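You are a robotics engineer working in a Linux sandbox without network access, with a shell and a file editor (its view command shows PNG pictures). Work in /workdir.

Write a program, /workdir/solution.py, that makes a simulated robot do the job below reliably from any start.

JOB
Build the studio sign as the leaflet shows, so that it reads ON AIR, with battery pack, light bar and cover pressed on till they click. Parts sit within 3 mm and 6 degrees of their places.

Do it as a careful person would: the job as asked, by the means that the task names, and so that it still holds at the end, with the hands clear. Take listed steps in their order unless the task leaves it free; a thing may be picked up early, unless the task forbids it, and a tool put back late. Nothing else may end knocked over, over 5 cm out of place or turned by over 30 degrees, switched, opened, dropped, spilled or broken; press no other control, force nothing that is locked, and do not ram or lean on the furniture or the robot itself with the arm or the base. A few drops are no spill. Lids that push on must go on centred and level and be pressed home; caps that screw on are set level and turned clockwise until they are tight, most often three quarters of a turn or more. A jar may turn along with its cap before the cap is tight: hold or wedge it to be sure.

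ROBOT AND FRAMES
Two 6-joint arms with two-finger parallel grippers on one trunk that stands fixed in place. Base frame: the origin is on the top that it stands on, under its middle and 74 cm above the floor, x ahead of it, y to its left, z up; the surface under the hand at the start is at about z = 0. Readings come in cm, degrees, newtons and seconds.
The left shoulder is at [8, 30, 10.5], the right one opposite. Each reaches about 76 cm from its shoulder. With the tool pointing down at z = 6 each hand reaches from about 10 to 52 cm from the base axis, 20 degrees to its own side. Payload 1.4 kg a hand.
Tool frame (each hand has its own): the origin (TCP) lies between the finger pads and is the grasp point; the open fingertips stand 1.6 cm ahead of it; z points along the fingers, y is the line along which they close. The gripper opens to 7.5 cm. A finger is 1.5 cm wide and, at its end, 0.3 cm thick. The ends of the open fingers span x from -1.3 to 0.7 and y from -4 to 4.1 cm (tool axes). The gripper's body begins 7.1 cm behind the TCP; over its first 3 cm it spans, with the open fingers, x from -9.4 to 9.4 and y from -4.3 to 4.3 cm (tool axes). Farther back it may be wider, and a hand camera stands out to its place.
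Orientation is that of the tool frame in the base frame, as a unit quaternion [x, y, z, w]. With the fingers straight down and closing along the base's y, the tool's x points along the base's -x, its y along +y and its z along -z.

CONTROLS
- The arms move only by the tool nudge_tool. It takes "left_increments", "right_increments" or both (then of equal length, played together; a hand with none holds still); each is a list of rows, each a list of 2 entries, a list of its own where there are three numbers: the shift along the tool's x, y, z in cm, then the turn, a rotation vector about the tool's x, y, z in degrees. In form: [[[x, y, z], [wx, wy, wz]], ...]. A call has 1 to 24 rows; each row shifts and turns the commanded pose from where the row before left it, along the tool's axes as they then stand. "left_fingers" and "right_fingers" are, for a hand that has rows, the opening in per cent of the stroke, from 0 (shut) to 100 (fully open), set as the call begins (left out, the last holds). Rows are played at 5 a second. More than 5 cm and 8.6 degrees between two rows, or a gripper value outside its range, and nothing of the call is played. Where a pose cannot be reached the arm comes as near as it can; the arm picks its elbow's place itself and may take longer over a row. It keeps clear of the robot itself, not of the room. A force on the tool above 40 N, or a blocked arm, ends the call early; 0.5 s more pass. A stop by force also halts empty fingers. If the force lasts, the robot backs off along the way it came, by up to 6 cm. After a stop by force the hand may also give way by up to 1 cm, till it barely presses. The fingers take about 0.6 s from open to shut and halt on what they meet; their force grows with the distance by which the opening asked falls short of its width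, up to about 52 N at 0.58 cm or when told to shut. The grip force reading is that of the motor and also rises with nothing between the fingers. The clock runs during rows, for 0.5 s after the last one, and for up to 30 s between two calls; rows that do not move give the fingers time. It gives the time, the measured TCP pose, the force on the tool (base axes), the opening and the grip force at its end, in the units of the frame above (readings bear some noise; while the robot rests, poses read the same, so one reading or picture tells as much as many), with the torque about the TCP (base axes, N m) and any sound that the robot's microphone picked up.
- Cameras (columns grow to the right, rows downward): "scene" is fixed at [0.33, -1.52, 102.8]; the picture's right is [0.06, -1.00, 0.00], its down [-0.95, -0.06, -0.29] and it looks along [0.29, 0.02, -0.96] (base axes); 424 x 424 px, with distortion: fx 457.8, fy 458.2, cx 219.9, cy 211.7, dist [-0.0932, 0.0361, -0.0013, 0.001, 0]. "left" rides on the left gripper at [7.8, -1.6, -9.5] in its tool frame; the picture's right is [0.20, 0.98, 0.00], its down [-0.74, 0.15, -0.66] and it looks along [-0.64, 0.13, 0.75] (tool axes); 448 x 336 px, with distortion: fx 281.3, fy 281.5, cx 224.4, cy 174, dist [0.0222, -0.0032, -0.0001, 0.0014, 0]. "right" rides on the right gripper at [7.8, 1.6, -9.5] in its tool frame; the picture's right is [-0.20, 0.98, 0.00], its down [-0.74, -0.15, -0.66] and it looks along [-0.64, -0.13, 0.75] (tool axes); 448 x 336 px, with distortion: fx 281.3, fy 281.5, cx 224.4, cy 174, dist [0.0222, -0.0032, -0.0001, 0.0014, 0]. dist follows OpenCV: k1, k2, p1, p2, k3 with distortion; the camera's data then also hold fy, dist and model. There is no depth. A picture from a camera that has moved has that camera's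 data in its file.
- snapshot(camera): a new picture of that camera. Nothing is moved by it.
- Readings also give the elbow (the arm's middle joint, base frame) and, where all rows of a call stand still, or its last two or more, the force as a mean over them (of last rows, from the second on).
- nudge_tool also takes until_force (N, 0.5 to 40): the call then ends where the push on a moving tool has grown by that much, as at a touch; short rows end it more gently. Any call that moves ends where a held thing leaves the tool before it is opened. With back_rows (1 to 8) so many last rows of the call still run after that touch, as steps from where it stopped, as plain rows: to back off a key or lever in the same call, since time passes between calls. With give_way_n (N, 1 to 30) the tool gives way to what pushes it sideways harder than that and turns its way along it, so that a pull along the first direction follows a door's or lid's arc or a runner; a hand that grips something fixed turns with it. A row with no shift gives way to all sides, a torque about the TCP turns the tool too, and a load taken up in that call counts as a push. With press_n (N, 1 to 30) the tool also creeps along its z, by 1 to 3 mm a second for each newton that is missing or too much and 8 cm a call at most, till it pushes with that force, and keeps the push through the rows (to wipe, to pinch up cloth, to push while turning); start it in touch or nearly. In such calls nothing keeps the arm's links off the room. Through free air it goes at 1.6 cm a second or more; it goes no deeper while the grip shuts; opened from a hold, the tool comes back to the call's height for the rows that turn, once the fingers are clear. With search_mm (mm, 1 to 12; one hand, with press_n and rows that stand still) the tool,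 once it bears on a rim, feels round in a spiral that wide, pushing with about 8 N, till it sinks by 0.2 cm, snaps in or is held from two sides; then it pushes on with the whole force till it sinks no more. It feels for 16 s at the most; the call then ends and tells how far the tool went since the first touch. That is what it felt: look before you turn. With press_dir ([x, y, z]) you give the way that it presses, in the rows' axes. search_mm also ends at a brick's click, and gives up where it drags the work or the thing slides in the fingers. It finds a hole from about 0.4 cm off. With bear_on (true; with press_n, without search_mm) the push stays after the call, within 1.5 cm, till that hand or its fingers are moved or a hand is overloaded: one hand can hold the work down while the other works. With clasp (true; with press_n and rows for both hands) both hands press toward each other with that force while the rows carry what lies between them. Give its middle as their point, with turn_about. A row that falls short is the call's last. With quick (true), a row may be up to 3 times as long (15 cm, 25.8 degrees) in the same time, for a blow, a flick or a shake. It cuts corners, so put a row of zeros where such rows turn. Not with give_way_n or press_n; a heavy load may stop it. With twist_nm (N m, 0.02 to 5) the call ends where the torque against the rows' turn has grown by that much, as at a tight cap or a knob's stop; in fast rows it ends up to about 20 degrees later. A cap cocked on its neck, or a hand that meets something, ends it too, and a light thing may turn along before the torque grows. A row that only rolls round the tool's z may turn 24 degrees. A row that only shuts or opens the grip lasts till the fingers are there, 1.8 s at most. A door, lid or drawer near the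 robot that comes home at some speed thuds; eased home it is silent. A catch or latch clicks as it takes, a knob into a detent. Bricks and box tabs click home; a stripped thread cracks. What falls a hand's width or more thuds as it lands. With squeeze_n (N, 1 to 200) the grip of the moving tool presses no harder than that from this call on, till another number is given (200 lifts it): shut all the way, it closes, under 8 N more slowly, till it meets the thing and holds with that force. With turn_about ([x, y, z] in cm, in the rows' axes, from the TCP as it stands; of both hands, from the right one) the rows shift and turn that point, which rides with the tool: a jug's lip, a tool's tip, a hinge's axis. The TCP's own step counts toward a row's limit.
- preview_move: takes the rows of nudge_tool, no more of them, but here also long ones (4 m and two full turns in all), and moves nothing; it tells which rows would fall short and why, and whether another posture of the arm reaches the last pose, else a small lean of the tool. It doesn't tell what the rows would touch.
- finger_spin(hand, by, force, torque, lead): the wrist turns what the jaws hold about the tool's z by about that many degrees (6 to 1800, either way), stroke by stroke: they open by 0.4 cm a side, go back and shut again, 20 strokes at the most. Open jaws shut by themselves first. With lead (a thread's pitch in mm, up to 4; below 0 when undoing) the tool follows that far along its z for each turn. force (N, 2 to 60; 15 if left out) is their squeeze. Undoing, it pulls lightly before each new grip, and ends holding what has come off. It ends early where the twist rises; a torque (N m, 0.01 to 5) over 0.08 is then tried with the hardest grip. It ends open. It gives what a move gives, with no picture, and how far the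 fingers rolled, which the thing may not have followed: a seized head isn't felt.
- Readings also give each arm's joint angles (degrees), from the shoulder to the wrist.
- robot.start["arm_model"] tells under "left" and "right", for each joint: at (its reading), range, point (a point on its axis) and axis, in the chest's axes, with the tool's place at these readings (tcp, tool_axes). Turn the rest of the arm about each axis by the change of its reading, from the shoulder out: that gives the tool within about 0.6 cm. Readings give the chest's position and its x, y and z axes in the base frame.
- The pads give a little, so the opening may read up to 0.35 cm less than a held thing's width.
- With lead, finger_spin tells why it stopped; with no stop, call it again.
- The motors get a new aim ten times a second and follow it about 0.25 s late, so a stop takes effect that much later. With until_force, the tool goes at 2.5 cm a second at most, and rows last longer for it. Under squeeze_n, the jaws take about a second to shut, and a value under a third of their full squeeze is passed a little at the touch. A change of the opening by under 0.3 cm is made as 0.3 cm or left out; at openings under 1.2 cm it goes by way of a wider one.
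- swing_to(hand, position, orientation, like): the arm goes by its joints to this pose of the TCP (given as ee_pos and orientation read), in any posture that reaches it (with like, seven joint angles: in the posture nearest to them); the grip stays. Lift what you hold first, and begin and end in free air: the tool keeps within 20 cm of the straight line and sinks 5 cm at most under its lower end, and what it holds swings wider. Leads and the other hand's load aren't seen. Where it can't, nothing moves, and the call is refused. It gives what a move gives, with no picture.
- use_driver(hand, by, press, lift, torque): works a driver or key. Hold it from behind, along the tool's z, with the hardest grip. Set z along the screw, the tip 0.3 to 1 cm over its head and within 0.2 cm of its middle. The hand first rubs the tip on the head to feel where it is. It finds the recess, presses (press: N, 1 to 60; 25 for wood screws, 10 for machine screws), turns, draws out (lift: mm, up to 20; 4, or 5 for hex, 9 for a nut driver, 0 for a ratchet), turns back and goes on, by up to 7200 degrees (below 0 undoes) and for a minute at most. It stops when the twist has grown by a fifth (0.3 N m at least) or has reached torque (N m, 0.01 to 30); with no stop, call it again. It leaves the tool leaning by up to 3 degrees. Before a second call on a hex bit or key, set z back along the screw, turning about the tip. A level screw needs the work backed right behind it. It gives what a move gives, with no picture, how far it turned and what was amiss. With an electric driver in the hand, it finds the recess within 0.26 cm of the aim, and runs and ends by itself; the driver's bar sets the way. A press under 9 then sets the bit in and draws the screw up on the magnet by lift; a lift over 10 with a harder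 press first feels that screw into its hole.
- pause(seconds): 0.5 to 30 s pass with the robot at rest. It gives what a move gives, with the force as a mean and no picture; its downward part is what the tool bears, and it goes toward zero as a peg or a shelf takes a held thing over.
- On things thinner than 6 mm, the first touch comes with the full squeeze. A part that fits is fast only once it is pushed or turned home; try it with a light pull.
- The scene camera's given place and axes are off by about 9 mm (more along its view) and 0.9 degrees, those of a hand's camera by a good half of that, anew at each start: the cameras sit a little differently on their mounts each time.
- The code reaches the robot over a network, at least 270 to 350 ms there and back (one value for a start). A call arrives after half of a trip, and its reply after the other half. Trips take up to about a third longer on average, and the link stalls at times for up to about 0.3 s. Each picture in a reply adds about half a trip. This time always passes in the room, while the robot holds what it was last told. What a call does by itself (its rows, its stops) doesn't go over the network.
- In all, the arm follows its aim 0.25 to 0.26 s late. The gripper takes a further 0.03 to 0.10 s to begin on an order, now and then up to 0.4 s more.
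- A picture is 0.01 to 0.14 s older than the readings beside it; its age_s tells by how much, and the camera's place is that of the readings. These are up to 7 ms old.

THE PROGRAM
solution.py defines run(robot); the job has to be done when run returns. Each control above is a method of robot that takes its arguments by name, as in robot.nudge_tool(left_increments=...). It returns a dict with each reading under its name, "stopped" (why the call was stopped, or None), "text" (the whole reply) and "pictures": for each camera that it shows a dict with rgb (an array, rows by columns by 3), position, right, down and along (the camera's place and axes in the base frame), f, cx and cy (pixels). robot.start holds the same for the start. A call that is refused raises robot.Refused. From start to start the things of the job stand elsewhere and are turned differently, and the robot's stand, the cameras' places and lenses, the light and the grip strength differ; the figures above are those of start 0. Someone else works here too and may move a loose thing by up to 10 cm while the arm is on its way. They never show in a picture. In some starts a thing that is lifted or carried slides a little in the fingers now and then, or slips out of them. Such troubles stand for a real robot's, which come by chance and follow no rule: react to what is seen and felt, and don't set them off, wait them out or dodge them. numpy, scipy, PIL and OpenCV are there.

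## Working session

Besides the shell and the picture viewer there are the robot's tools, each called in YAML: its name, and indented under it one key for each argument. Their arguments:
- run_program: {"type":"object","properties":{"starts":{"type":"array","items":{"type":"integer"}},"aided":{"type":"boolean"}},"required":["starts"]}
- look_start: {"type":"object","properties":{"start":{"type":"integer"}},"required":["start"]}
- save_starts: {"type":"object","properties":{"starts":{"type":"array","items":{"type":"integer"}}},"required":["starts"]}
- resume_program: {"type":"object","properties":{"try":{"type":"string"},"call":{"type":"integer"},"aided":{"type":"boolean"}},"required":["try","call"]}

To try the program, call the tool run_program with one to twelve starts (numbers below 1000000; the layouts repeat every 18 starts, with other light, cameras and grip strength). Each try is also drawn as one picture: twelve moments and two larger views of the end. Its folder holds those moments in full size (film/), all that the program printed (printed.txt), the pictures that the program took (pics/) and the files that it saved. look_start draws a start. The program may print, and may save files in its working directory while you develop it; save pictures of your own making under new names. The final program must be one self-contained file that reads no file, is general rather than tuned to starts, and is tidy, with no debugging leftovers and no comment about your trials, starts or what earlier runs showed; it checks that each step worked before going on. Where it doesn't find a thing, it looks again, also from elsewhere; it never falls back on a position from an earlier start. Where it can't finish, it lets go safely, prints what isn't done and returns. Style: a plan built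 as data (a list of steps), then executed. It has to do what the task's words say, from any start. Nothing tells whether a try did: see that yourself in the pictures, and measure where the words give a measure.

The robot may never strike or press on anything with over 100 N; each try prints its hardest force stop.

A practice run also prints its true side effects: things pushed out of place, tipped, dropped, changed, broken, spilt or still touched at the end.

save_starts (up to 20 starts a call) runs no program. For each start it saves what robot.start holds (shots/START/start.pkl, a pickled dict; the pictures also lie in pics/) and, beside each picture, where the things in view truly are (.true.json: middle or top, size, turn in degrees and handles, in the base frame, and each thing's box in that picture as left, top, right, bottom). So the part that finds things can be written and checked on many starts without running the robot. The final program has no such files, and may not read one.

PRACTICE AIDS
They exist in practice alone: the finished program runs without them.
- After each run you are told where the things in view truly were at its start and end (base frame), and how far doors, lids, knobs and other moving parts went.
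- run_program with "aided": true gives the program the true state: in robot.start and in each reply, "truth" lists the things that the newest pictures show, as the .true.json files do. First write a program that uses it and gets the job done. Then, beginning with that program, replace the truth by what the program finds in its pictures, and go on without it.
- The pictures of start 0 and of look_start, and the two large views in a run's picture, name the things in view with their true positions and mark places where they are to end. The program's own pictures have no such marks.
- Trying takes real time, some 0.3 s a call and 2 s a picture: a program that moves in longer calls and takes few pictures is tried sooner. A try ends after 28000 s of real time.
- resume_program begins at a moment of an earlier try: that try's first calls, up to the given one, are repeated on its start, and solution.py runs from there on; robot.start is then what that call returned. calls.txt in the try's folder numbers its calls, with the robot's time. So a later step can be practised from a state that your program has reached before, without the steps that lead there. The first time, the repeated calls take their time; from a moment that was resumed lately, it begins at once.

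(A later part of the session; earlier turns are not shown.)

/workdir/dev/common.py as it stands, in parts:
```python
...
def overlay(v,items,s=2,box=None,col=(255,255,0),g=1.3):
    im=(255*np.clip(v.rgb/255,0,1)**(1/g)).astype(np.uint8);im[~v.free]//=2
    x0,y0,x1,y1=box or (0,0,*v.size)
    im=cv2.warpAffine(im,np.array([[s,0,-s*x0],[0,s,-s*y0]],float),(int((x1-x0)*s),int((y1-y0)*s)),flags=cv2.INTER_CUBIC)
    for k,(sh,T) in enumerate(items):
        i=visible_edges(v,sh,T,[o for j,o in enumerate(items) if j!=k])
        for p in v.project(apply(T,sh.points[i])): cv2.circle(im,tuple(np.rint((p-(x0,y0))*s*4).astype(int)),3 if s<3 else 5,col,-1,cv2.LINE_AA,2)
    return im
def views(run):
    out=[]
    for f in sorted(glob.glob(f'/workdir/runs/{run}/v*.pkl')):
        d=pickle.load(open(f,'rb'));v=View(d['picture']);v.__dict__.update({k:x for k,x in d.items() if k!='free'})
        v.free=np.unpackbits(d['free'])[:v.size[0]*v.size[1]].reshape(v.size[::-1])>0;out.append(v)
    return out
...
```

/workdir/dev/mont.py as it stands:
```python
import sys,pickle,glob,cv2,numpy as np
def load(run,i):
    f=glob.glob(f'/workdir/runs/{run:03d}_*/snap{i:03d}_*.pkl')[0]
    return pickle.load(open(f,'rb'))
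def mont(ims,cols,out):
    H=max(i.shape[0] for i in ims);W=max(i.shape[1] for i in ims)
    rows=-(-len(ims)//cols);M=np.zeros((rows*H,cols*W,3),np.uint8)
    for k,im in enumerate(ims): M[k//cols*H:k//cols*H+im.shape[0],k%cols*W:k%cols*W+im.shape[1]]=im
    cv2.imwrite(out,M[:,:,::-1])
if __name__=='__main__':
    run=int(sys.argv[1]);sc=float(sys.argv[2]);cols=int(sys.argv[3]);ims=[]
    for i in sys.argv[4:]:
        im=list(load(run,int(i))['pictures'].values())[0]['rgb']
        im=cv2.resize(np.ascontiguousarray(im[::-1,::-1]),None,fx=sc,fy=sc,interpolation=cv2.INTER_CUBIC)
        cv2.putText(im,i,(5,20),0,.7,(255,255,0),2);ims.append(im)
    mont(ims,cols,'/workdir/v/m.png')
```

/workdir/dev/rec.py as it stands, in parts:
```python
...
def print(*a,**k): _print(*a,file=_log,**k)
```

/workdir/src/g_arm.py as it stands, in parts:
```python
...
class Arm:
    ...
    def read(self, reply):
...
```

```bash
cd /workdir; cat src/i_eyes.py dev/common.py dev/rec.py dev/e5.py dev/e6.py
```

```text
# ---------------------------------------------------------------- looking

def corners(obstacle):
    T, half = obstacle
    return apply(T, lattice(*[(-h, h) for h in half]))


def blueness(rgb):
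    r, g, b = np.moveaxis(rgb, -1, 0)
    return np.clip((np.minimum(b - r, 2 * (g - r)) / (r + g + b + 10) - 0.03) / 0.04, -1, 1)


def find_board(view):
    """The board's pose in the frame of the view, from its colour; None if nothing like it is seen."""
    xs, ys = np.arange(-5, 80, 0.5), np.arange(-85, 85, 0.5)
    pixels = view.project(lattice(xs, ys, [BOARD_TOP])).reshape(len(xs), len(ys), 2)
    top_view = (view.lookup(blueness(view.rgb), pixels) * view.lookup(view.free, pixels)).astype(np.float32)
    best = (1500, None)
    for turn in range(-20, 21, 2):
        local = lattice(np.arange(-22, 22.1, 0.5), np.arange(-42, 42.1, 0.5), [0]) @ rot(Z, turn)
        beyond = (np.abs(local[:, :2]) - BOARD_HALF).max(1)
        plinth = (np.abs(local[:, :2] - (PLINTH_X, 0)) < PLINTH_HALF).all(1)
        template = np.where(plinth, -1, np.where(beyond < 0, 1, -1.0 * (beyond < 3))).reshape(89, 169)
        match = cv2.matchTemplate(top_view, template.astype(np.float32), cv2.TM_CCORR)
        i, j = np.unravel_index(match.argmax(), match.shape)
        if match[i, j] > best[0]:
            best = (match[i, j], pose(rot(Z, turn), (xs[i] + 22, ys[j] + 42, 0)))
    return best[1]


def tool_orientations():
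    return np.array([rot(Z, turn) @ rot(Y, pitch) @ rot(X, roll) @ DOWN
                     for turn in range(0, 360, 15) for pitch in range(-42, 43, 12) for roll in range(-40, 41, 20)])


ORIENTATIONS = tool_orientations()


class Eyes:
    """Takes pictures, ties them to the site and finds places to look from."""

    def __init__(self, robot, world):
        self.robot, self.world = robot, world
        self.scene_pose = None

    def occluders(self, skip=()):
        return [(SITE, np.eye(4))] + [(part.shape, part.pose) for part in self.world.standing(skip)] + [
            (arm.part.shape, arm.pose() @ arm.hold) for arm in self.world.arms.values()
            if arm.part is not None and arm.part not in skip]

    def hide_arms(self, view, arms, grow):
        view.free = view.free & ~cover(view, [corners(b) for arm in arms for b in arm.boxes()], grow)

    def find_site(self):
        """Finds the board in the scene picture, and from it where the robot stands."""
        view = View(self.robot.snapshot(camera="scene")["pictures"]["scene"])
        self.hide_arms(view, self.world.arms.values(), 4)
        board = find_board(view)
        if board is None:
            raise Trouble("the work board is not to be seen")
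        given = view.T
        view.T = inv(board) @ given
        for spread in ([1, 1, 0.7, 0.7, 0.7, 1.5], [0.3, 0.3, 0.7, 0.7, 0.7, 0.4]):
            motion, _, _, fit = match_edges(edge_samples([view], SITE, np.eye(4)), np.zeros(3), np.diag(spread) ** 2)
            view.T = inv(motion) @ view.T
        if fit.mean() < 0.3:
            raise Trouble("the work board is not clearly seen")
        self.scene_pose = view.T
        board = given @ inv(view.T)
        ray = board[:3, 3] - given[:3, 3]
        middle = given[:3, 3] - ray * given[2, 3] / ray[2]
        self.world.calibration.stand = inv(pose(rot(Z, rotvec(board[:3, :3])[2]), middle))
        return view

    def scene(self):
        view = View(self.robot.snapshot(camera="scene")["pictures"]["scene"])
        view.T = self.scene_pose
        self.hide_arms(view, self.world.arms.values(), 2)
        return view

    def calibrate_mount(self, arm):
        shots = []
        for opening in (4.5, 2.0, STROKE):
            arm.fingers(opening)
            shots.append((View(self.robot.snapshot(camera=arm.side)["pictures"][arm.side]), arm.opening))
        arm.mount, fit = fit_mount(arm.side, shots)
        return fit

    def look(self, arm):
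        """A picture of the arm's camera, placed by the edges of the site, which also calibrates the arm."""
        view = View(self.robot.snapshot(camera=arm.side)["pictures"][arm.side])
        arm.note(inverse(arm.side, view.T @ inv(nominal_mount(arm.side))))
        view.T = arm.pose() @ arm.mount
        view.free = view.frame & ~gripper_mask(view, arm.mount, arm.opening)
        self.hide_arms(view, [self.world.other(arm)], 2)
        view.fit = 0
        calibration, pivot = self.world.calibration, arm.pose()[:3, 3]
        spread = calibration.uncertainty(arm.side, arm.q, pivot)
        samples = edge_samples([view], SITE, np.eye(4), self.occluders()[1:])
        if len(samples[0][1]) >= 25:
            predicted = view.T
            motion = match_edges(samples, pivot, spread)[0]
            view.T = inv(motion) @ predicted
            samples = edge_samples([view], SITE, np.eye(4), self.occluders()[1:])
            view.T = predicted
            motion, H, g, fit = fit_motion(samples, pivot, spread, (2, 2), motion)
            view.fit = fit.mean() if len(fit) >= 25 else 0
            if view.fit > 0.33:
                calibration.learn(arm.side, arm.q, pivot, H, -g)
                view.T = inv(motion) @ predicted
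        return view

    def in_sight(self, eye, points, skip=()):
        """The share of the points that nothing known hides from the eye."""
        hidden = np.zeros(len(points), bool)
        for shape, T in self.occluders(skip) + self.world.screens:
            hidden |= shape.hides(T, points, eye)
        return 1 - hidden.mean()

    def vantage(self, arms, points, distance, dislike, skip=(), keep_clear=()):
        """The arm and posture that best show the points; dislike rates lines of sight (unit vectors, n by 3)."""
        target = np.mean(points, 0)
        options = []
        for arm in arms:
            cameras = ORIENTATIONS @ arm.mount[:3, :3]
            for scale, row in lattice((1, 1.25, 1.6, 2.1), (-0.18, -0.38)):
                sight = cameras @ unit((0, row, 1))
                T = np.tile(np.eye(4), (len(sight), 1, 1))
                T[:, :3, :3] = ORIENTATIONS
                T[:, :3, 3] = target - scale * distance * sight - ORIENTATIONS @ arm.mount[:3, 3]
                q = arm.joints(T)
                cost = (dislike(sight) + 2.5 * math.log(scale) + np.linalg.norm((q - arm.q) * JOINT_LEVER, axis=1) / 80)
                usable = (leeway(q) > 3) & (T[:, 2, 3] > ABOVE_LOOSE_THINGS + 1.6)
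                options += [(c, arm, posture) for c, posture in zip(cost[usable], q[usable])]
        options.sort(key=lambda option: option[0])
        obstacles = self.world.obstacles() + list(keep_clear)
        best = (math.inf, None, None)
        for cost, arm, q in options[:500]:
            if cost >= best[0]:
                break
            centres, radii, T = self.world.balls(arm, q[None], arm.opening)
            if ((centres[0, :, 2] - radii).min() < ABOVE_LOOSE_THINGS
                    or self.world.room(arm, q[None], arm.opening, obstacles)[0] < self.world.margin(arm, q) + 0.3):
                continue
            camera = T[0] @ arm.mount
            local = apply(inv(camera), points)
            u, v = local[:, 0] / local[:, 2], local[:, 1] / local[:, 2]
            framed = (np.abs(u) < 0.72) & (v > -0.56) & ((v < -0.06) | (np.abs(u) < 0.15) & (v < 0.3))
            cost += 4 * (1 - framed.mean()) + 6 * (1 - self.in_sight(camera[:3, 3], points, skip))
            if cost < best[0]:
                best = (cost, arm, q)
        return best[1:]
import sys,time;sys.path.insert(0,'/workdir/dev')
from mont import *
import os
for f in sorted(os.listdir('/workdir/src')):
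    if f[0] in os.environ.get('MODS','abcdefghijklmnopqrstuvwxyz'): exec(open(f'/workdir/src/{f}').read())
from scipy.optimize import least_squares
np.set_printoptions(precision=2,suppress=True,linewidth=200)
def overlay(v,items,s=2,box=None,col=(255,255,0),g=1.3):
    im=(255*np.clip(v.rgb/255,0,1)**(1/g)).astype(np.uint8);im[~v.free]//=2
    x0,y0,x1,y1=box or (0,0,*v.size)
    im=cv2.warpAffine(im,np.array([[s,0,-s*x0],[0,s,-s*y0]],float),(int((x1-x0)*s),int((y1-y0)*s)),flags=cv2.INTER_CUBIC)
    for k,(sh,T) in enumerate(items):
        i=visible_edges(v,sh,T,[o for j,o in enumerate(items) if j!=k])
        for p in v.project(apply(T,sh.points[i])): cv2.circle(im,tuple(np.rint((p-(x0,y0))*s*4).astype(int)),3 if s<3 else 5,col,-1,cv2.LINE_AA,2)
    return im
def views(run):
    out=[]
    for f in sorted(glob.glob(f'/workdir/runs/{run}/v*.pkl')):
        d=pickle.load(open(f,'rb'));v=View(d['picture']);v.__dict__.update({k:x for k,x in d.items() if k!='free'})
        v.free=np.unpackbits(d['free'])[:v.size[0]*v.size[1]].reshape(v.size[::-1])>0;out.append(v)
    return out
RUNS=sorted(os.path.basename(d) for d in glob.glob('/workdir/runs/010*'))

# ---- development only
import pickle,time,sys
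np.set_printoptions(precision=2,suppress=True,linewidth=200)
_n=[0]
_View_init=View.__init__
def _init(self,picture):
    _View_init(self,picture);self.picture=picture
View.__init__=_init
def keep(view,tag,**more):
    d=dict(picture=view.picture,T=view.T,free=np.packbits(view.free),tag=tag,fit=getattr(view,'fit',0),**more)
    pickle.dump(d,open(f'v{_n[0]:03d}.pkl','wb'));_n[0]+=1
_log=open('log.txt','w',buffering=1);_print=print
def print(*a,**k): _print(*a,file=_log,**k)
def toward(az,el,w=1):
    d=rot(Z,az)@rot(Y,el)@X
    return lambda s: w*4*(1-s@d)*2
def run(robot):
    w=World(robot);e=Eyes(robot,w)
    for arm in w.arms.values():
        arm.sweep([arm.q,np.array([0,12,70,84,90,0.]),np.array([0,-20,96,80,90,0.]),PARKED])
        print('mount',e.calibrate_mount(arm),untwist(arm.mount@inv(nominal_mount(arm.side)),arm.mount[:3,3]))
    v=e.find_site();truth={t['name']:t for t in robot.snapshot(camera='scene')['truth']}
    for t in robot.start['truth']: truth.setdefault(t['name'],t)
    b=np.array(truth['blue work board']['centre'])*(1,1,0);keep(v,'scene',truth=truth)
    w.surroundings=[box((-.2,-24,0),(15,24,30),pose(rot(Y,27),(16,0,0))),box((36,-150,0),(50,150,100)),box((7,37,0),(20,120,7.5)),box((14,52,0),(40,120,28)),box((-16,-62,0),(14,-37,15)),box((-11.4,-18.8,0),(11.4,-17.8,9.2))]
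    def view(arms,pts,dist,dis,tag):
        t=time.time();arm,q=e.vantage(arms,np.array(pts,float),dist,dis);t1=time.time()
        if arm is None: print(tag,'no vantage');return
        try: w.travel(arm,q)
        except Trouble as x: print(tag,x);return
        t2=time.time();P=arm.pose();v=e.look(arm);keep(v,tag,side=arm.side,lead=arm.lead,q=arm.q,mount=arm.mount,opening=arm.opening)
        print(tag,arm.side[0],'%.1f %.1f %.1f'%(t1-t,t2-t1,time.time()-t2),'dq',np.abs(arm.q-q).max().round(1),'fit %.2f'%v.fit,untwist(v.T@inv(P@arm.mount),P[:3,3]))
        return unit(np.mean(pts,0)-v.T[:3,3])
    pl=lattice((-11,-2),(-10,10),[3.2])
    for side in SIDE:
        arm=w.arms[side];s=SIDE[side]
        view([arm],pl,34,toward(-60*s,55),'cal')
        view([arm],pl+(0,8*s,0),28,toward(10*s,55),'cal')
    for name in [f'{c}-shaped letter' for c in 'onair']+['light bar','battery pack','red panel','sign cover']:
        if name not in truth: print('no',name);continue
        c=np.array(truth[name]['centre'])-b;big=max(truth[name]['size'])>10
        pts=c+lattice((-1.5,1.5),(-1.5,1.5),[0]);d=26 if big else 16
        flat=truth[name]['tilt']>45
        s0=view(list(w.arms.values()),pts,d,lambda s:8*(s[:,2]+(.95 if flat else .7))**2*3,name)
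        if s0 is not None: view(list(w.arms.values()),pts,d,lambda s:8*(s[:,2]+.7)**2*3+3*np.abs(s[:,:2]@unit(s0[:2])),name)
    print(w.calibration.state);print(inv(w.calibration.base())[:3,3]-b)
def run(robot):
    w=World(robot);e=Eyes(robot,w)
    _snap=robot.snapshot
    for arm in w.arms.values():
        arm.sweep([arm.q,np.array([0,12,70,84,90,0.]),np.array([0,-20,96,80,90,0.]),PARKED])
        shots=[]
        for opening in (4.5, 2.0, STROKE):
            arm.fingers(opening)
            shots.append((View(robot.snapshot(camera=arm.side)["pictures"][arm.side]), arm.opening));keep(shots[-1][0],'mount',side=arm.side,opening=arm.opening)
        arm.mount, fit = fit_mount(arm.side, shots)
    v=e.find_site();truth={t['name']:t for t in robot.snapshot(camera='scene')['truth']}
    b=inv(w.calibration.stand)[:3,3];keep(v,'scene',truth=truth)
    w.surroundings=[box((-.2,-30,0),(15,30,30),pose(rot(Y,27),(16,0,0))),box((36,-150,0),(50,150,100)),box((7,37,0),(20,120,7.5)),box((14,52,0),(40,120,28)),box((-16,-62,0),(14,-37,15)),box((-11.4,-18.8,0),(11.4,-17.8,9.2))]
    side='left' if b[1]>-8 else 'right';arm=w.arms[side];s=SIDE[side]
    pl=lattice((-11,-2),(-10,10),[3.2])
    for az in(-60*s,10*s):
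        d=rot(Z,az)@rot(Y,55)@X
        w.travel(arm,e.vantage([arm],pl,32,lambda s:8*(1-s@d))[1]);e.look(arm)
    w.travel(arm,arm.joints(pose(rot(X,-15*s)@rot(Z,-90*s)@DOWN,(-6,0,11))));e.look(arm)
    for j in range(6):
        for d in [1.]+[-.25]*5+[.25]*5:
            arm.follow([arm.q+d*np.eye(6)[j]],rest=1);v=e.look(arm)
            keep(v,'loop',j=j,side=side,q=arm.q,mount=arm.mount,lead=arm.lead,force=arm.reply[side+'_force'])
```

View /workdir/start0/pics/000_scene.png

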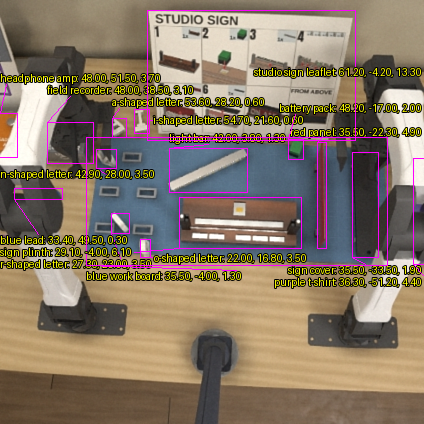

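```bash
cd /workdir; cat dev/lay.py dev/mont.py dev/rect.py dev/sitefit.py; python3 dev/lay.py; ls v; python3 -c "
import json
print(json.dumps(json.load(open('shots/0/pics/000_scene.true.json')))[:3500])"
```

```text
import json,glob
def things(s):
    out={}
    for c in('scene','left','right'):
        for t in json.load(open(f'/workdir/shots/{s}/pics/000_{c}.true.json'))['things']: out.setdefault(t['name'],t)
    return out
if __name__=='__main__':
  for s in range(18):
    T=things(s);b=T['blue work board']['centre']
    l=f'{s:2d} B{b[0]:.0f},{b[1]:.0f} '
    for n,k in[('O','o-shaped letter'),('N','n-shaped letter'),('A','a-shaped letter'),('I','i-shaped letter'),('R','r-shaped letter'),('bar','light bar'),('bat','battery pack')]:
        t=T.get(k)
        l+=f"{n}:?? " if not t else f"{n}({t['centre'][0]:.0f},{t['centre'][1]:.0f},{t['centre'][2]:.1f} y{t['yaw']:.0f} t{t['tilt']}) "
    for k in('red panel','sign cover'):
        t=T.get(k); l+= '?' if not t else f"[{t['centre'][0]-b[0]:.1f},{t['centre'][1]-b[1]:.1f} y{t['yaw']:.0f} t{t['tilt']}]"
    print(l)
import sys,pickle,glob,cv2,numpy as np
def load(run,i):
    f=glob.glob(f'/workdir/runs/{run:03d}_*/snap{i:03d}_*.pkl')[0]
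    return pickle.load(open(f,'rb'))
def mont(ims,cols,out):
    H=max(i.shape[0] for i in ims);W=max(i.shape[1] for i in ims)
    rows=-(-len(ims)//cols);M=np.zeros((rows*H,cols*W,3),np.uint8)
    for k,im in enumerate(ims): M[k//cols*H:k//cols*H+im.shape[0],k%cols*W:k%cols*W+im.shape[1]]=im
    cv2.imwrite(out,M[:,:,::-1])
if __name__=='__main__':
    run=int(sys.argv[1]);sc=float(sys.argv[2]);cols=int(sys.argv[3]);ims=[]
    for i in sys.argv[4:]:
        im=list(load(run,int(i))['pictures'].values())[0]['rgb']
        im=cv2.resize(np.ascontiguousarray(im[::-1,::-1]),None,fx=sc,fy=sc,interpolation=cv2.INTER_CUBIC)
        cv2.putText(im,i,(5,20),0,.7,(255,255,0),2);ims.append(im)
    mont(ims,cols,'/workdir/v/m.png')
exec(open('/workdir/dev/common.py').read())
def rectify(v,T,xs,zs,y):
    P=apply(T,lattice(xs,[y],zs)).reshape(len(xs),len(zs),3).transpose(1,0,2)[::-1]
    return np.clip(cv2.remap(v.rgb,v.project(P).astype(np.float32),None,cv2.INTER_CUBIC),0,255).astype(np.uint8)
ims=[]
for c in 'onair':
    out=[]
    for run in RUNS+['009_start4']:
        V=views(run);tr=V[0].truth;b=np.array(tr['blue work board']['centre'])*(1,1,0);t=tr.get(f'{c}-shaped letter')
        for v in V:
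            if v.tag!=f'{c}-shaped letter' or t is None: continue
            ce=np.array(t['centre'])-b
            if t['tilt']==0: T=pose(rot(Z,t['yaw']),ce)
            elif t['tilt']<93: T=pose(rot(Z,t['yaw']+90)@rot(X,90),ce)
            else: continue
            d=apply(inv(T),v.T[:3,3]);out.append((abs(d[1])/np.linalg.norm(d)**2,v,T,np.sign(d[1]),run,t))
    out.sort(key=lambda o:-o[0])
    for q,v,T,s,run,t in out[:4]:
        im=rectify(v,T,np.arange(-3.5,3.5,.02),np.arange(-3.5,3.5,.02),.55*s);im=(255*(im/255)**.75).astype(np.uint8)
        cv2.putText(im,f"{run[9:]} t{t['tilt']} s{s:.0f}",(3,14),0,.5,(255,255,0),1);ims.append(im)
mont(ims,4,'/workdir/v/m.png')
exec(open('/workdir/dev/common.py').read())
D=dict(top=3.0,floor=2.2,px=5.15,py=13.,lx=-3.8,lw=1.3,ll=3.4,l0=8.8,l1=5.0,l2=-1.1,l3=-4.85,l4=-8.7,bx=-.3,bw=1.45,bl=20.2,gx=-2.0,gw=.55,gl=23.,cx=2.95,cw=3.25,cl=2.7,
 postx=-2.0,postw=1.5,posty0=11.5,posty1=12.7,postz=10.7,raily=10.9,railz=10.4,pinr=.35,piny=12.1,pinz=11.6,plx=-6.35,ply=0,
 s0x=-8.5,s0y=22,s1x=-8.5,s1y=31,s2x=0,s2y=22,s3x=0,s3y=31,s4x=8.5,s4y=26.5,sw=2.3,sl=4.4,siw=1.4,sil=3.5,sh=1.4,boardx=14.5,boardy=35,boardz=.6)
def build(d,c=(None,None)):
    g=type('D',(),d)
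    holes=[centred(g.lx,y,g.lw,g.ll) for y in(g.l0,g.l1,g.l2,g.l3,g.l4)]+[centred(g.bx,0,g.bw,g.bl),centred(g.gx,0,g.gw,g.gl),centred(g.cx,0,g.cw,g.cl)]
    P=[Prism([centred(0,0,2*g.px,2*g.py)]+holes,g.floor,g.top),Prism([centred(0,0,2*g.px,2*g.py)],g.boardz,g.floor,rims=())]
    for s in(-1,1):
        a,b=g.postx-g.postw/2,g.postx+g.postw/2
        P.append(block(a,b,s*g.posty0,s*g.posty1,g.top,g.postz))
        P.append(block(a,g.gx-g.gw/2,s*g.raily,s*g.posty0,g.top,g.railz));P.append(block(g.gx+g.gw/2,b,s*g.raily,s*g.posty0,g.top,g.railz))
        P.append(Prism([oval(g.postx,s*g.piny,g.pinr,g.pinr,n=12)],g.postz,g.pinz,rims=(1,)))
    for p in P: p.frame=shift(g.plx,g.ply,0)
    B=[block(-g.boardx,g.boardx,-g.boardy,g.boardy,0,g.boardz)]
    for i in range(5):
        x,y=d[f's{i}x'],d[f's{i}y'];B.append(Prism([centred(x,y,g.sw,g.sl),centred(x,y,g.siw,g.sil)],g.boardz,g.sh))
    return Shape(P+B,.5,counts=c[0])
S0=shift(35.5,-4,0)
mounts={h:fit_mount(h,[(View(load(4,8*k+i)['pictures'][h]),g) for i,g in[(0,7.5),(4,2.3)]]) for k,h in enumerate(SIDE)}
for h in SIDE: print(untwist(mounts[h][0]@inv(nominal_mount(h)),nominal_mount(h)[:3,3]),mounts[h][1])
mounts={h:m[0] for h,m in mounts.items()}
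site=build(D);views=[]
extra=[(Shape([block(-11.35,11.35,-.2,.2,.6,9.1)],1),shift(35.5,-22.3,0)),(Shape([block(-13,13,-2.7,2.7,1.4,2.3)],1),shift(35.5,-33.5,0))]
for i in [1,2,3,4,5,6,7,10,12,14,15,16,19,20,21]:
    (h,p),=load(3,i)['pictures'].items();v=View(p);v.h=h;v.i=i
    v.read=v.T@inv(nominal_mount(h));v.T=v.read@mounts[h];v.free=v.frame&~gripper_mask(v,mounts[h],7.5)
    idx=visible_edges(v,site,S0,extra);P=apply(S0,site.points[idx]);Tg=site.tangents[idx]
    G=lattice(np.arange(-6,6.1,.5),np.arange(-6,6.1,.5),np.arange(-6,6.1,1.5));piv=v.T[:3,3]-v.read[:3,2]*7
    Rs=Rotation.from_rotvec(np.radians(G)@v.T[:3,:3].T).as_matrix();Ms=np.tile(np.eye(4),(len(G),1,1));Ms[:,:3,:3]=Rs;Ms[:,:3,3]=piv-Rs@piv
    t=time.time();sc=ridge_score(v,P,Tg,Ms,2);T0=v.T;res=[]
    for k in range(5):
        j=sc.argmax();v.T=inv(Ms[j])@T0;s0=sc[j];sc[(np.abs(G-G[j])<=[1,1,3]).all(1)]=0
        prior=np.diag(1/np.array([.7,.7,.7,4,4,4])**2)
        for reach in(8,8,6,4,3,2,2):
            if reach!=2: idx=visible_edges(v,site,S0,extra)
            H,g,fit=edge_evidence(v,apply(S0,site.points[idx]),site.tangents[idx],reach,piv)
            v.T=twist(np.linalg.solve(H+prior,-g-prior@untwist(v.T@inv(T0),piv)),piv)@v.T
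        res.append((fit.mean(),s0,v.T))
    res.sort(key=lambda r:-r[0]);v.T=res[0][2];v.piv=piv
    print(i,h,len(idx),[round(r[0],2) for r in res],untwist(v.T@inv(T0),v.read[:3,3]),round(time.time()-t,2));views.append(v)
def bundle(build,D,views,fixed,reaches,S0,extra,sig=.3):
    D=dict(D);D0=dict(D);names=[n for n in D if n not in fixed]
    for reach in reaches:
        sh=build(D);dP=[(build({**D,n:D[n]+1e-3},(sh.counts,)).points-sh.points)/1e-3 for n in names];dP=np.array(dP)@S0[:3,:3].T
        n=len(names);A=np.zeros((n+6*len(views),)*2);b=np.zeros(len(A));allm=[]
        for k,v in enumerate(views):
            idx=visible_edges(v,sh,S0,extra);P=apply(S0,sh.points[idx]);px,nr=outline(v,P,sh.tangents[idx]@S0[:3,:3].T);miss,st=v.steps(px,nr,reach)
            w=np.minimum(1,st/2.5)/(1+(miss/(.3*reach))**2)**2;J6=pixel_jacobian(v,P,nr,v.T[:3,3])
            J=np.zeros((len(idx),len(A)));J[:,:n]=(dP[:,idx]*J6[:,:3]).sum(2).T;J[:,n+6*k:n+6*k+6]=-J6
            A+=J.T@(J*w[:,None]);b+=J.T@(w*miss);allm.append(np.abs(miss[st>1.5]))
        A[:n,:n]+=np.eye(n)/sig**2;b[:n]-=np.array([D[m]-D0[m] for m in names])/sig**2;A+=np.eye(len(A))*.5
        x=np.linalg.solve(A,b)
        for m,d in zip(names,x): D[m]+=d
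        for k,v in enumerate(views): v.T=twist(x[n+6*k:n+6*k+6],v.T[:3,3])@v.T
    sd=np.sqrt(np.diag(np.linalg.inv(A)))*.5
    print(np.median(np.concatenate(allm)),' '.join(f'{m}={D[m]:.3f}({s:.2f})' for m,s in zip(names,sd)));return D
D=bundle(build,D,views,['px','py','boardx','boardy','boardz'],[5,5,4,4,3,3,2,2,2],S0,extra)
site=build(D)
for v in views: print(v.i,v.h,untwist(v.T@inv(mounts[v.h])@inv(v.read),v.read[:3,3]))
mont([overlay(v,[(site,S0)]+extra) for v in views if v.i in(2,3,4,16,20,21)],2,'/workdir/v/m.png')
pickle.dump(D,open('/workdir/dev/site.pkl','wb'))
for h in SIDE:
    vs=[v for v in views if v.h==h];Q=[inverse(h,v.read,-3) for v in vs];L=[]
    for v in vs:
        idx=visible_edges(v,site,S0,extra);H,g,fit=edge_evidence(v,apply(S0,site.points[idx]),site.tangents[idx],2,v.read[:3,3])
        C=np.linalg.inv(H+np.eye(6)*.01)+np.diag([.03,.03,.03,.08,.08,.08])**2;L.append(np.linalg.cholesky(np.linalg.inv(C)).T)
    def model(x,q):
        T,ch=forward(h,q);b=ch[0];u=unit((ch[3]-b)*[1,1,0]);r=(ch-b)@u
        tau=np.array([0,(r[1]*2+r[2]*1.2+r[3]*.8)/60,((r[2]-r[1])*1.2+(r[3]-r[1])*.8)/40,(r[3]-r[2])/7,0,0])
        return forward(h,q+x[:6]+x[6:12]*tau)[0]
    for nm,sg in[('offsets',1e-3),('sag',1)]:
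        def res(x): return np.concatenate([l@untwist(v.T@inv(mounts[h])@inv(model(x,q)@twist(x[12:18],[0,0,0])),v.read[:3,3]) for v,q,l in zip(vs,Q,L)]+[x[:6]/3,x[6:12]/sg,x[12:]/[.1,.1,.1,.3,.3,.3]])
        s=least_squares(res,np.zeros(18));print(h,nm,s.x,s.cost)
    for v,q in zip(vs,Q):
        Tm=v.T@inv(mounts[h])@inv(twist(s.x[12:18],[0,0,0]))
        print(v.i,q,untwist(Tm@inv(model(s.x,q)),v.read[:3,3]),inverse(h,Tm,-9)-q)
 0 B36,-4 O(22,17,3.5 y-174 t0) N(43,28,3.5 y75 t0) A(54,28,0.6 y126 t91) I(55,22,0.6 y104 t91) R(27,23,3.5 y-134 t0) bar(42,4,1.3 y-61 t90) bat(48,-17,2.0 y-110 t0) [0.0,-18.3 y0 t3][0.0,-29.5 y0 t0]
 1 B36,-4 O(20,12,2.9 y88 t0) N(54,29,0.6 y114 t91) A(50,21,3.5 y132 t0) I(44,28,3.5 y130 t0) R(27,35,0.6 y146 t91) bar(40,0,1.7 y-90 t0) bat(45,3,2.0 y155 t0) [0.0,-18.3 y0 t3][0.0,-29.5 y0 t0]
 2 B36,-4 O(29,13,3.5 y90 t0) N(36,18,3.5 y-90 t0) A(40,24,3.5 y177 t0) I(39,38,1.4 y-88 t98) R(31,26,3.5 y41 t0) bar(42,5,1.3 y63 t90) bat(35,-27,2.0 y91 t0) [0.0,-18.3 y0 t3][0.0,-29.5 y0 t0]
 3 B36,-4 O(17,16,2.9 y151 t0) N(49,29,3.5 y85 t0) A(40,22,3.5 y131 t0) I(34,35,0.6 y-154 t91) R(17,25,0.6 y77 t91) bar(46,8,1.3 y-83 t90) bat(44,-7,2.0 y-116 t0) [0.0,-18.3 y0 t3][0.0,-29.5 y0 t0]
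 4 B36,-14 O(18,-6,0.6 y136 t91) N(50,20,3.5 y-39 t0) A(40,10,3.5 y175 t0) I(45,8,3.5 y-85 t0) R(21,11,3.5 y46 t0) bar(42,-20,1.3 y108 t90) bat(43,-8,2.0 y10 t0) [0.0,-18.3 y0 t3][0.0,-29.5 y0 t0]
 5 B36,-4 O(14,15,2.9 y-79 t0) N(36,18,3.5 y-90 t0) A(48,29,3.5 y-61 t0) I(39,18,3.5 y77 t0) R(31,26,3.5 y77 t0) bar(40,0,1.7 y-90 t0) bat(46,6,2.0 y175 t0) [0.0,-18.3 y0 t3][0.0,-29.5 y0 t0]
 6 B36,-24 O(32,-6,3.5 y153 t0) N(41,4,3.5 y-99 t0) A(48,3,3.5 y33 t0) I(36,7,3.5 y-90 t0) R(12,6,2.9 y94 t0) bar(45,-17,1.3 y110 t90) bat(43,-37,2.0 y78 t0) [0.0,-18.3 y0 t3][0.0,-29.5 y0 t0]
 7 B36,-9 O(18,-4,2.9 y-59 t0) N(36,13,3.5 y-90 t0) A(53,21,0.6 y-137 t91) I(39,21,3.5 y7 t0) R(18,14,2.9 y-144 t0) bar(43,-4,1.3 y-102 t90) bat(46,-18,2.0 y166 t0) [0.0,-18.3 y0 t3][0.0,-29.5 y0 t0]
 8 B36,-24 O(17,-15,2.9 y64 t0) N(41,-1,3.5 y158 t0) A(43,7,3.5 y135 t0) I(50,8,3.5 y78 t0) R(8,5,2.9 y-160 t0) bar(44,-18,1.3 y100 t90) bat(47,-31,2.0 y-8 t0) [0.0,-18.3 y0 t3][0.0,-29.5 y0 t0]
 9 B36,-4 O(18,3,2.9 y101 t0) N(36,18,3.5 y-90 t0) A(55,26,1.1 y-3 t106) I(39,25,3.5 y-62 t0) R(18,16,0.9 y147 t94) bar(43,3,1.3 y77 t90) bat(44,-13,2.0 y-64 t0) [0.0,-18.3 y0 t3][0.0,-29.5 y0 t0]
10 B36,-9 O(31,8,3.5 y38 t0) N(44,22,3.5 y-25 t0) A(56,22,0.6 y84 t91) I(49,24,3.5 y-68 t0) R(18,24,2.9 y-83 t0) bar(41,-1,1.3 y69 t90) bat(49,-17,2.0 y-1 t0) [0.0,-18.3 y0 t3][0.0,-29.5 y0 t0]
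11 B36,-24 O(29,-6,3.5 y-147 t0) N(50,10,3.5 y9 t0) A(40,2,3.5 y45 t0) I(50,4,3.5 y-128 t0) R(13,5,2.9 y-36 t0) bar(40,-28,1.3 y-101 t90) bat(46,-25,2.0 y-81 t0) [0.0,-18.3 y0 t3][0.0,-29.5 y0 t0]
12 B36,6 O(24,23,3.5 y42 t0) N(53,33,0.6 y-76 t91) A(44,40,3.5 y162 t0) I(40,28,3.5 y-40 t0) R(14,46,2.9 y130 t0) bar(45,1,1.3 y98 t90) bat(37,-17,2.0 y-138 t0) [0.0,-18.3 y0 t3][0.0,-29.5 y0 t0]
13 B36,-4 O(31,19,3.5 y38 t0) N(48,29,3.5 y148 t0) A(47,22,3.5 y59 t0) I(39,30,3.5 y-55 t0) R(26,34,2.9 y144 t0) bar(46,-0,1.3 y-90 t90) bat:?? [0.0,-18.3 y0 t3][0.0,-29.5 y0 t0]
14 B30,-9 O(13,-6,0.9 y-42 t94) N(49,20,0.6 y-113 t91) A(44,15,3.5 y-167 t0) I(32,30,0.6 y23 t91) R(25,23,3.5 y-153 t0) bar(39,3,1.3 y109 t90) bat(42,-12,2.0 y146 t0) [0.0,-18.3 y0 t3][0.0,-29.5 y0 t0]
15 B30,-9 O(18,12,3.5 y-15 t0) N(49,23,0.6 y106 t91) A(34,30,0.6 y180 t91) I(36,17,3.5 y-3 t0) R(25,16,3.5 y82 t0) bar(42,-12,1.3 y-92 t90) bat(35,-10,2.0 y-145 t0) [0.0,-18.3 y0 t3][0.0,-29.5 y0 t0]
16 B36,-4 O(23,13,3.5 y149 t0) N(40,29,3.5 y-129 t0) A(46,18,3.5 y81 t0) I(36,22,3.5 y25 t0) R:?? bar(46,3,1.3 y81 t90) bat(43,-12,2.0 y-132 t0) [0.0,-18.3 y0 t3][0.0,-29.5 y0 t0]
17 B30,-9 O(24,9,3.5 y-9 t0) N(41,20,3.5 y167 t0) A(44,15,3.5 y25 t0) I(30,19,3.5 y2 t0) R(7,14,2.9 y161 t0) bar(36,-7,1.3 y96 t90) bat(42,2,2.0 y-99 t0) [0.0,-18.3 y0 t3][0.0,-29.5 y0 t0]
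m.png
s0.png
sc0.png
sc1.png
sc2.png
{"time_s": 0.0, "things": [{"name": "o-shaped letter", "centre": [22.0, 16.8, 3.5], "size": [3.3, 1.2, 5.8], "yaw": -174.0, "tilt": 0, "foot_top_z": [0.6, 6.4], "box": [140, 239, 150, 257]}, {"name": "n-shaped letter", "centre": [42.9, 28.0, 3.5], "size": [3.3, 1.2, 5.8], "yaw": 75.0, "tilt": 0, "foot_top_z": [0.6, 6.4], "box": [96, 149, 116, 168]}, {"name": "a-shaped letter", "centre": [53.6, 28.2, 0.6], "size": [3.3, 1.2, 5.8], "yaw": 126.0, "tilt": 91, "foot_top_z": [0.0, 1.2], "box": [112, 118, 126, 137]}, {"name": "i-shaped letter", "centre": [54.7, 21.6, 0.6], "size": [3.3, 1.2, 5.8], "yaw": 104.0, "tilt": 91, "foot_top_z": [0.0, 1.2], "box": [134, 109, 149, 133]}, {"name": "r-shaped letter", "centre": [27.3, 23.0, 3.5], "size": [3.3, 1.2, 5.8], "yaw": -134.0, "tilt": 0, "foot_top_z": [0.6, 6.4], "box": [111, 213, 129, 233]}, {"name": "red panel", "centre": [35.5, -22.3, 4.9], "size": [22.7, 0.4, 8.5], "yaw": 0.0, "tilt": 3, "foot_top_z": [0.6, 9.1], "box": [317, 142, 326, 248]}, {"name": "light bar", "centre": [42.0, 3.8, 1.3], "size": [20.0, 1.4, 2.2], "yaw": -61.0, "tilt": 90, "foot_top_z": [0.6, 2.0], "box": [169, 148, 247, 192]}, {"name": "battery pack", "centre": [48.2, -17.0, 2.0], "size": [2.6, 3.2, 2.8], "yaw": -110.0, "tilt": 0, "foot_top_z": [0.6, 3.4], "box": [288, 139, 303, 159]}, {"name": "sign cover", "centre": [35.5, -33.5, 1.9], "size": [26.0, 5.4, 0.9], "yaw": 0.0, "tilt": 0, "foot_top_z": [1.4, 2.3], "box": [352, 152, 378, 257]}, {"name": "field recorder", "centre": [48.0, 38.5, 3.1], "size": [11.0, 10.0, 6.1], "yaw": -90.0, "tilt": 0, "foot_top_z": [0.0, 6.1], "box": [47, 122, 93, 163]}, {"name": "purple t-shirt", "centre": [36.3, -51.2, 4.4], "corners": [[21.5, -44.7, 0.7], [26.2, -59.6, 0.2], [43.8, -57.5,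 6.2], [43.4, -42.2, 0.3]], "top_z": 14.4, "own_corners": [[35.5, -41.8, 0.3], [38.1, -52.2, 0.2], [23.4, -43.1, 1.2], [42.2, -44.3, 0.1]], "lies_open": 0.12, "neck": [33.1, -62.2, 0.5], "box": [413, 158, 445, 264]}, {"name": "blue lead", "centre": [33.4, 49.5, 0.3], "corners": [[31.4, 61.2, 0.7], [31.4, 39.5, 0.2], [35.2, 39.8, 0.2], [35.6, 61.2, 0.7]], "top_z": 0.7, "box": [14, 188, 62, 199]}, {"name": "headphone amp", "centre": [48.0, 51.5, 3.7], "size": [9.0, 10.0, 7.4], "yaw": -90.0, "tilt": 0, "foot_top_z": [0.0, 7.4], "box": [-5, 113, 17, 157]}, {"name": "blue work board", "centre": [35.5, -4.0, 1.3], "size": [70.0, 29.0, 2.6], "yaw": -90.0, "tilt": 0, "foot_top_z": [0.0, 2.6], "box": [86, 137, 387, 265]}, {"name": "sign plinth", "centre": [29.1, -4.0, 6.1], "size": [26.0, 10.3, 11.0], "yaw": -90.0, "tilt": 0, "foot_top_z": [0.6, 11.6], "box": [179, 197, 301, 248]}, {"name": "studio sign leaflet", "centre": [61.2, -4.2, 13.3], "size": [42.0, 19.3, 26.5], "yaw": -90.0, "tilt": 0, "foot_top_z": [0.0, 26.5], "box": [147, 10, 355, 140]}]}
```

```bash
cd /workdir; cat > dev/show.py <<'E'
exec(open('/workdir/dev/common.py').read())
ims=[]
for run,tags in (('010_start1',('light bar','battery pack','sign cover','red panel')),('010_start2',('light bar','battery pack'))):
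    for v in views(run):
        if v.tag in tags: ims.append(overlay(v,[],1))
mont(ims,4,'/workdir/v/m.png')
E
python3 dev/show.py
```

```text
(no output)
```

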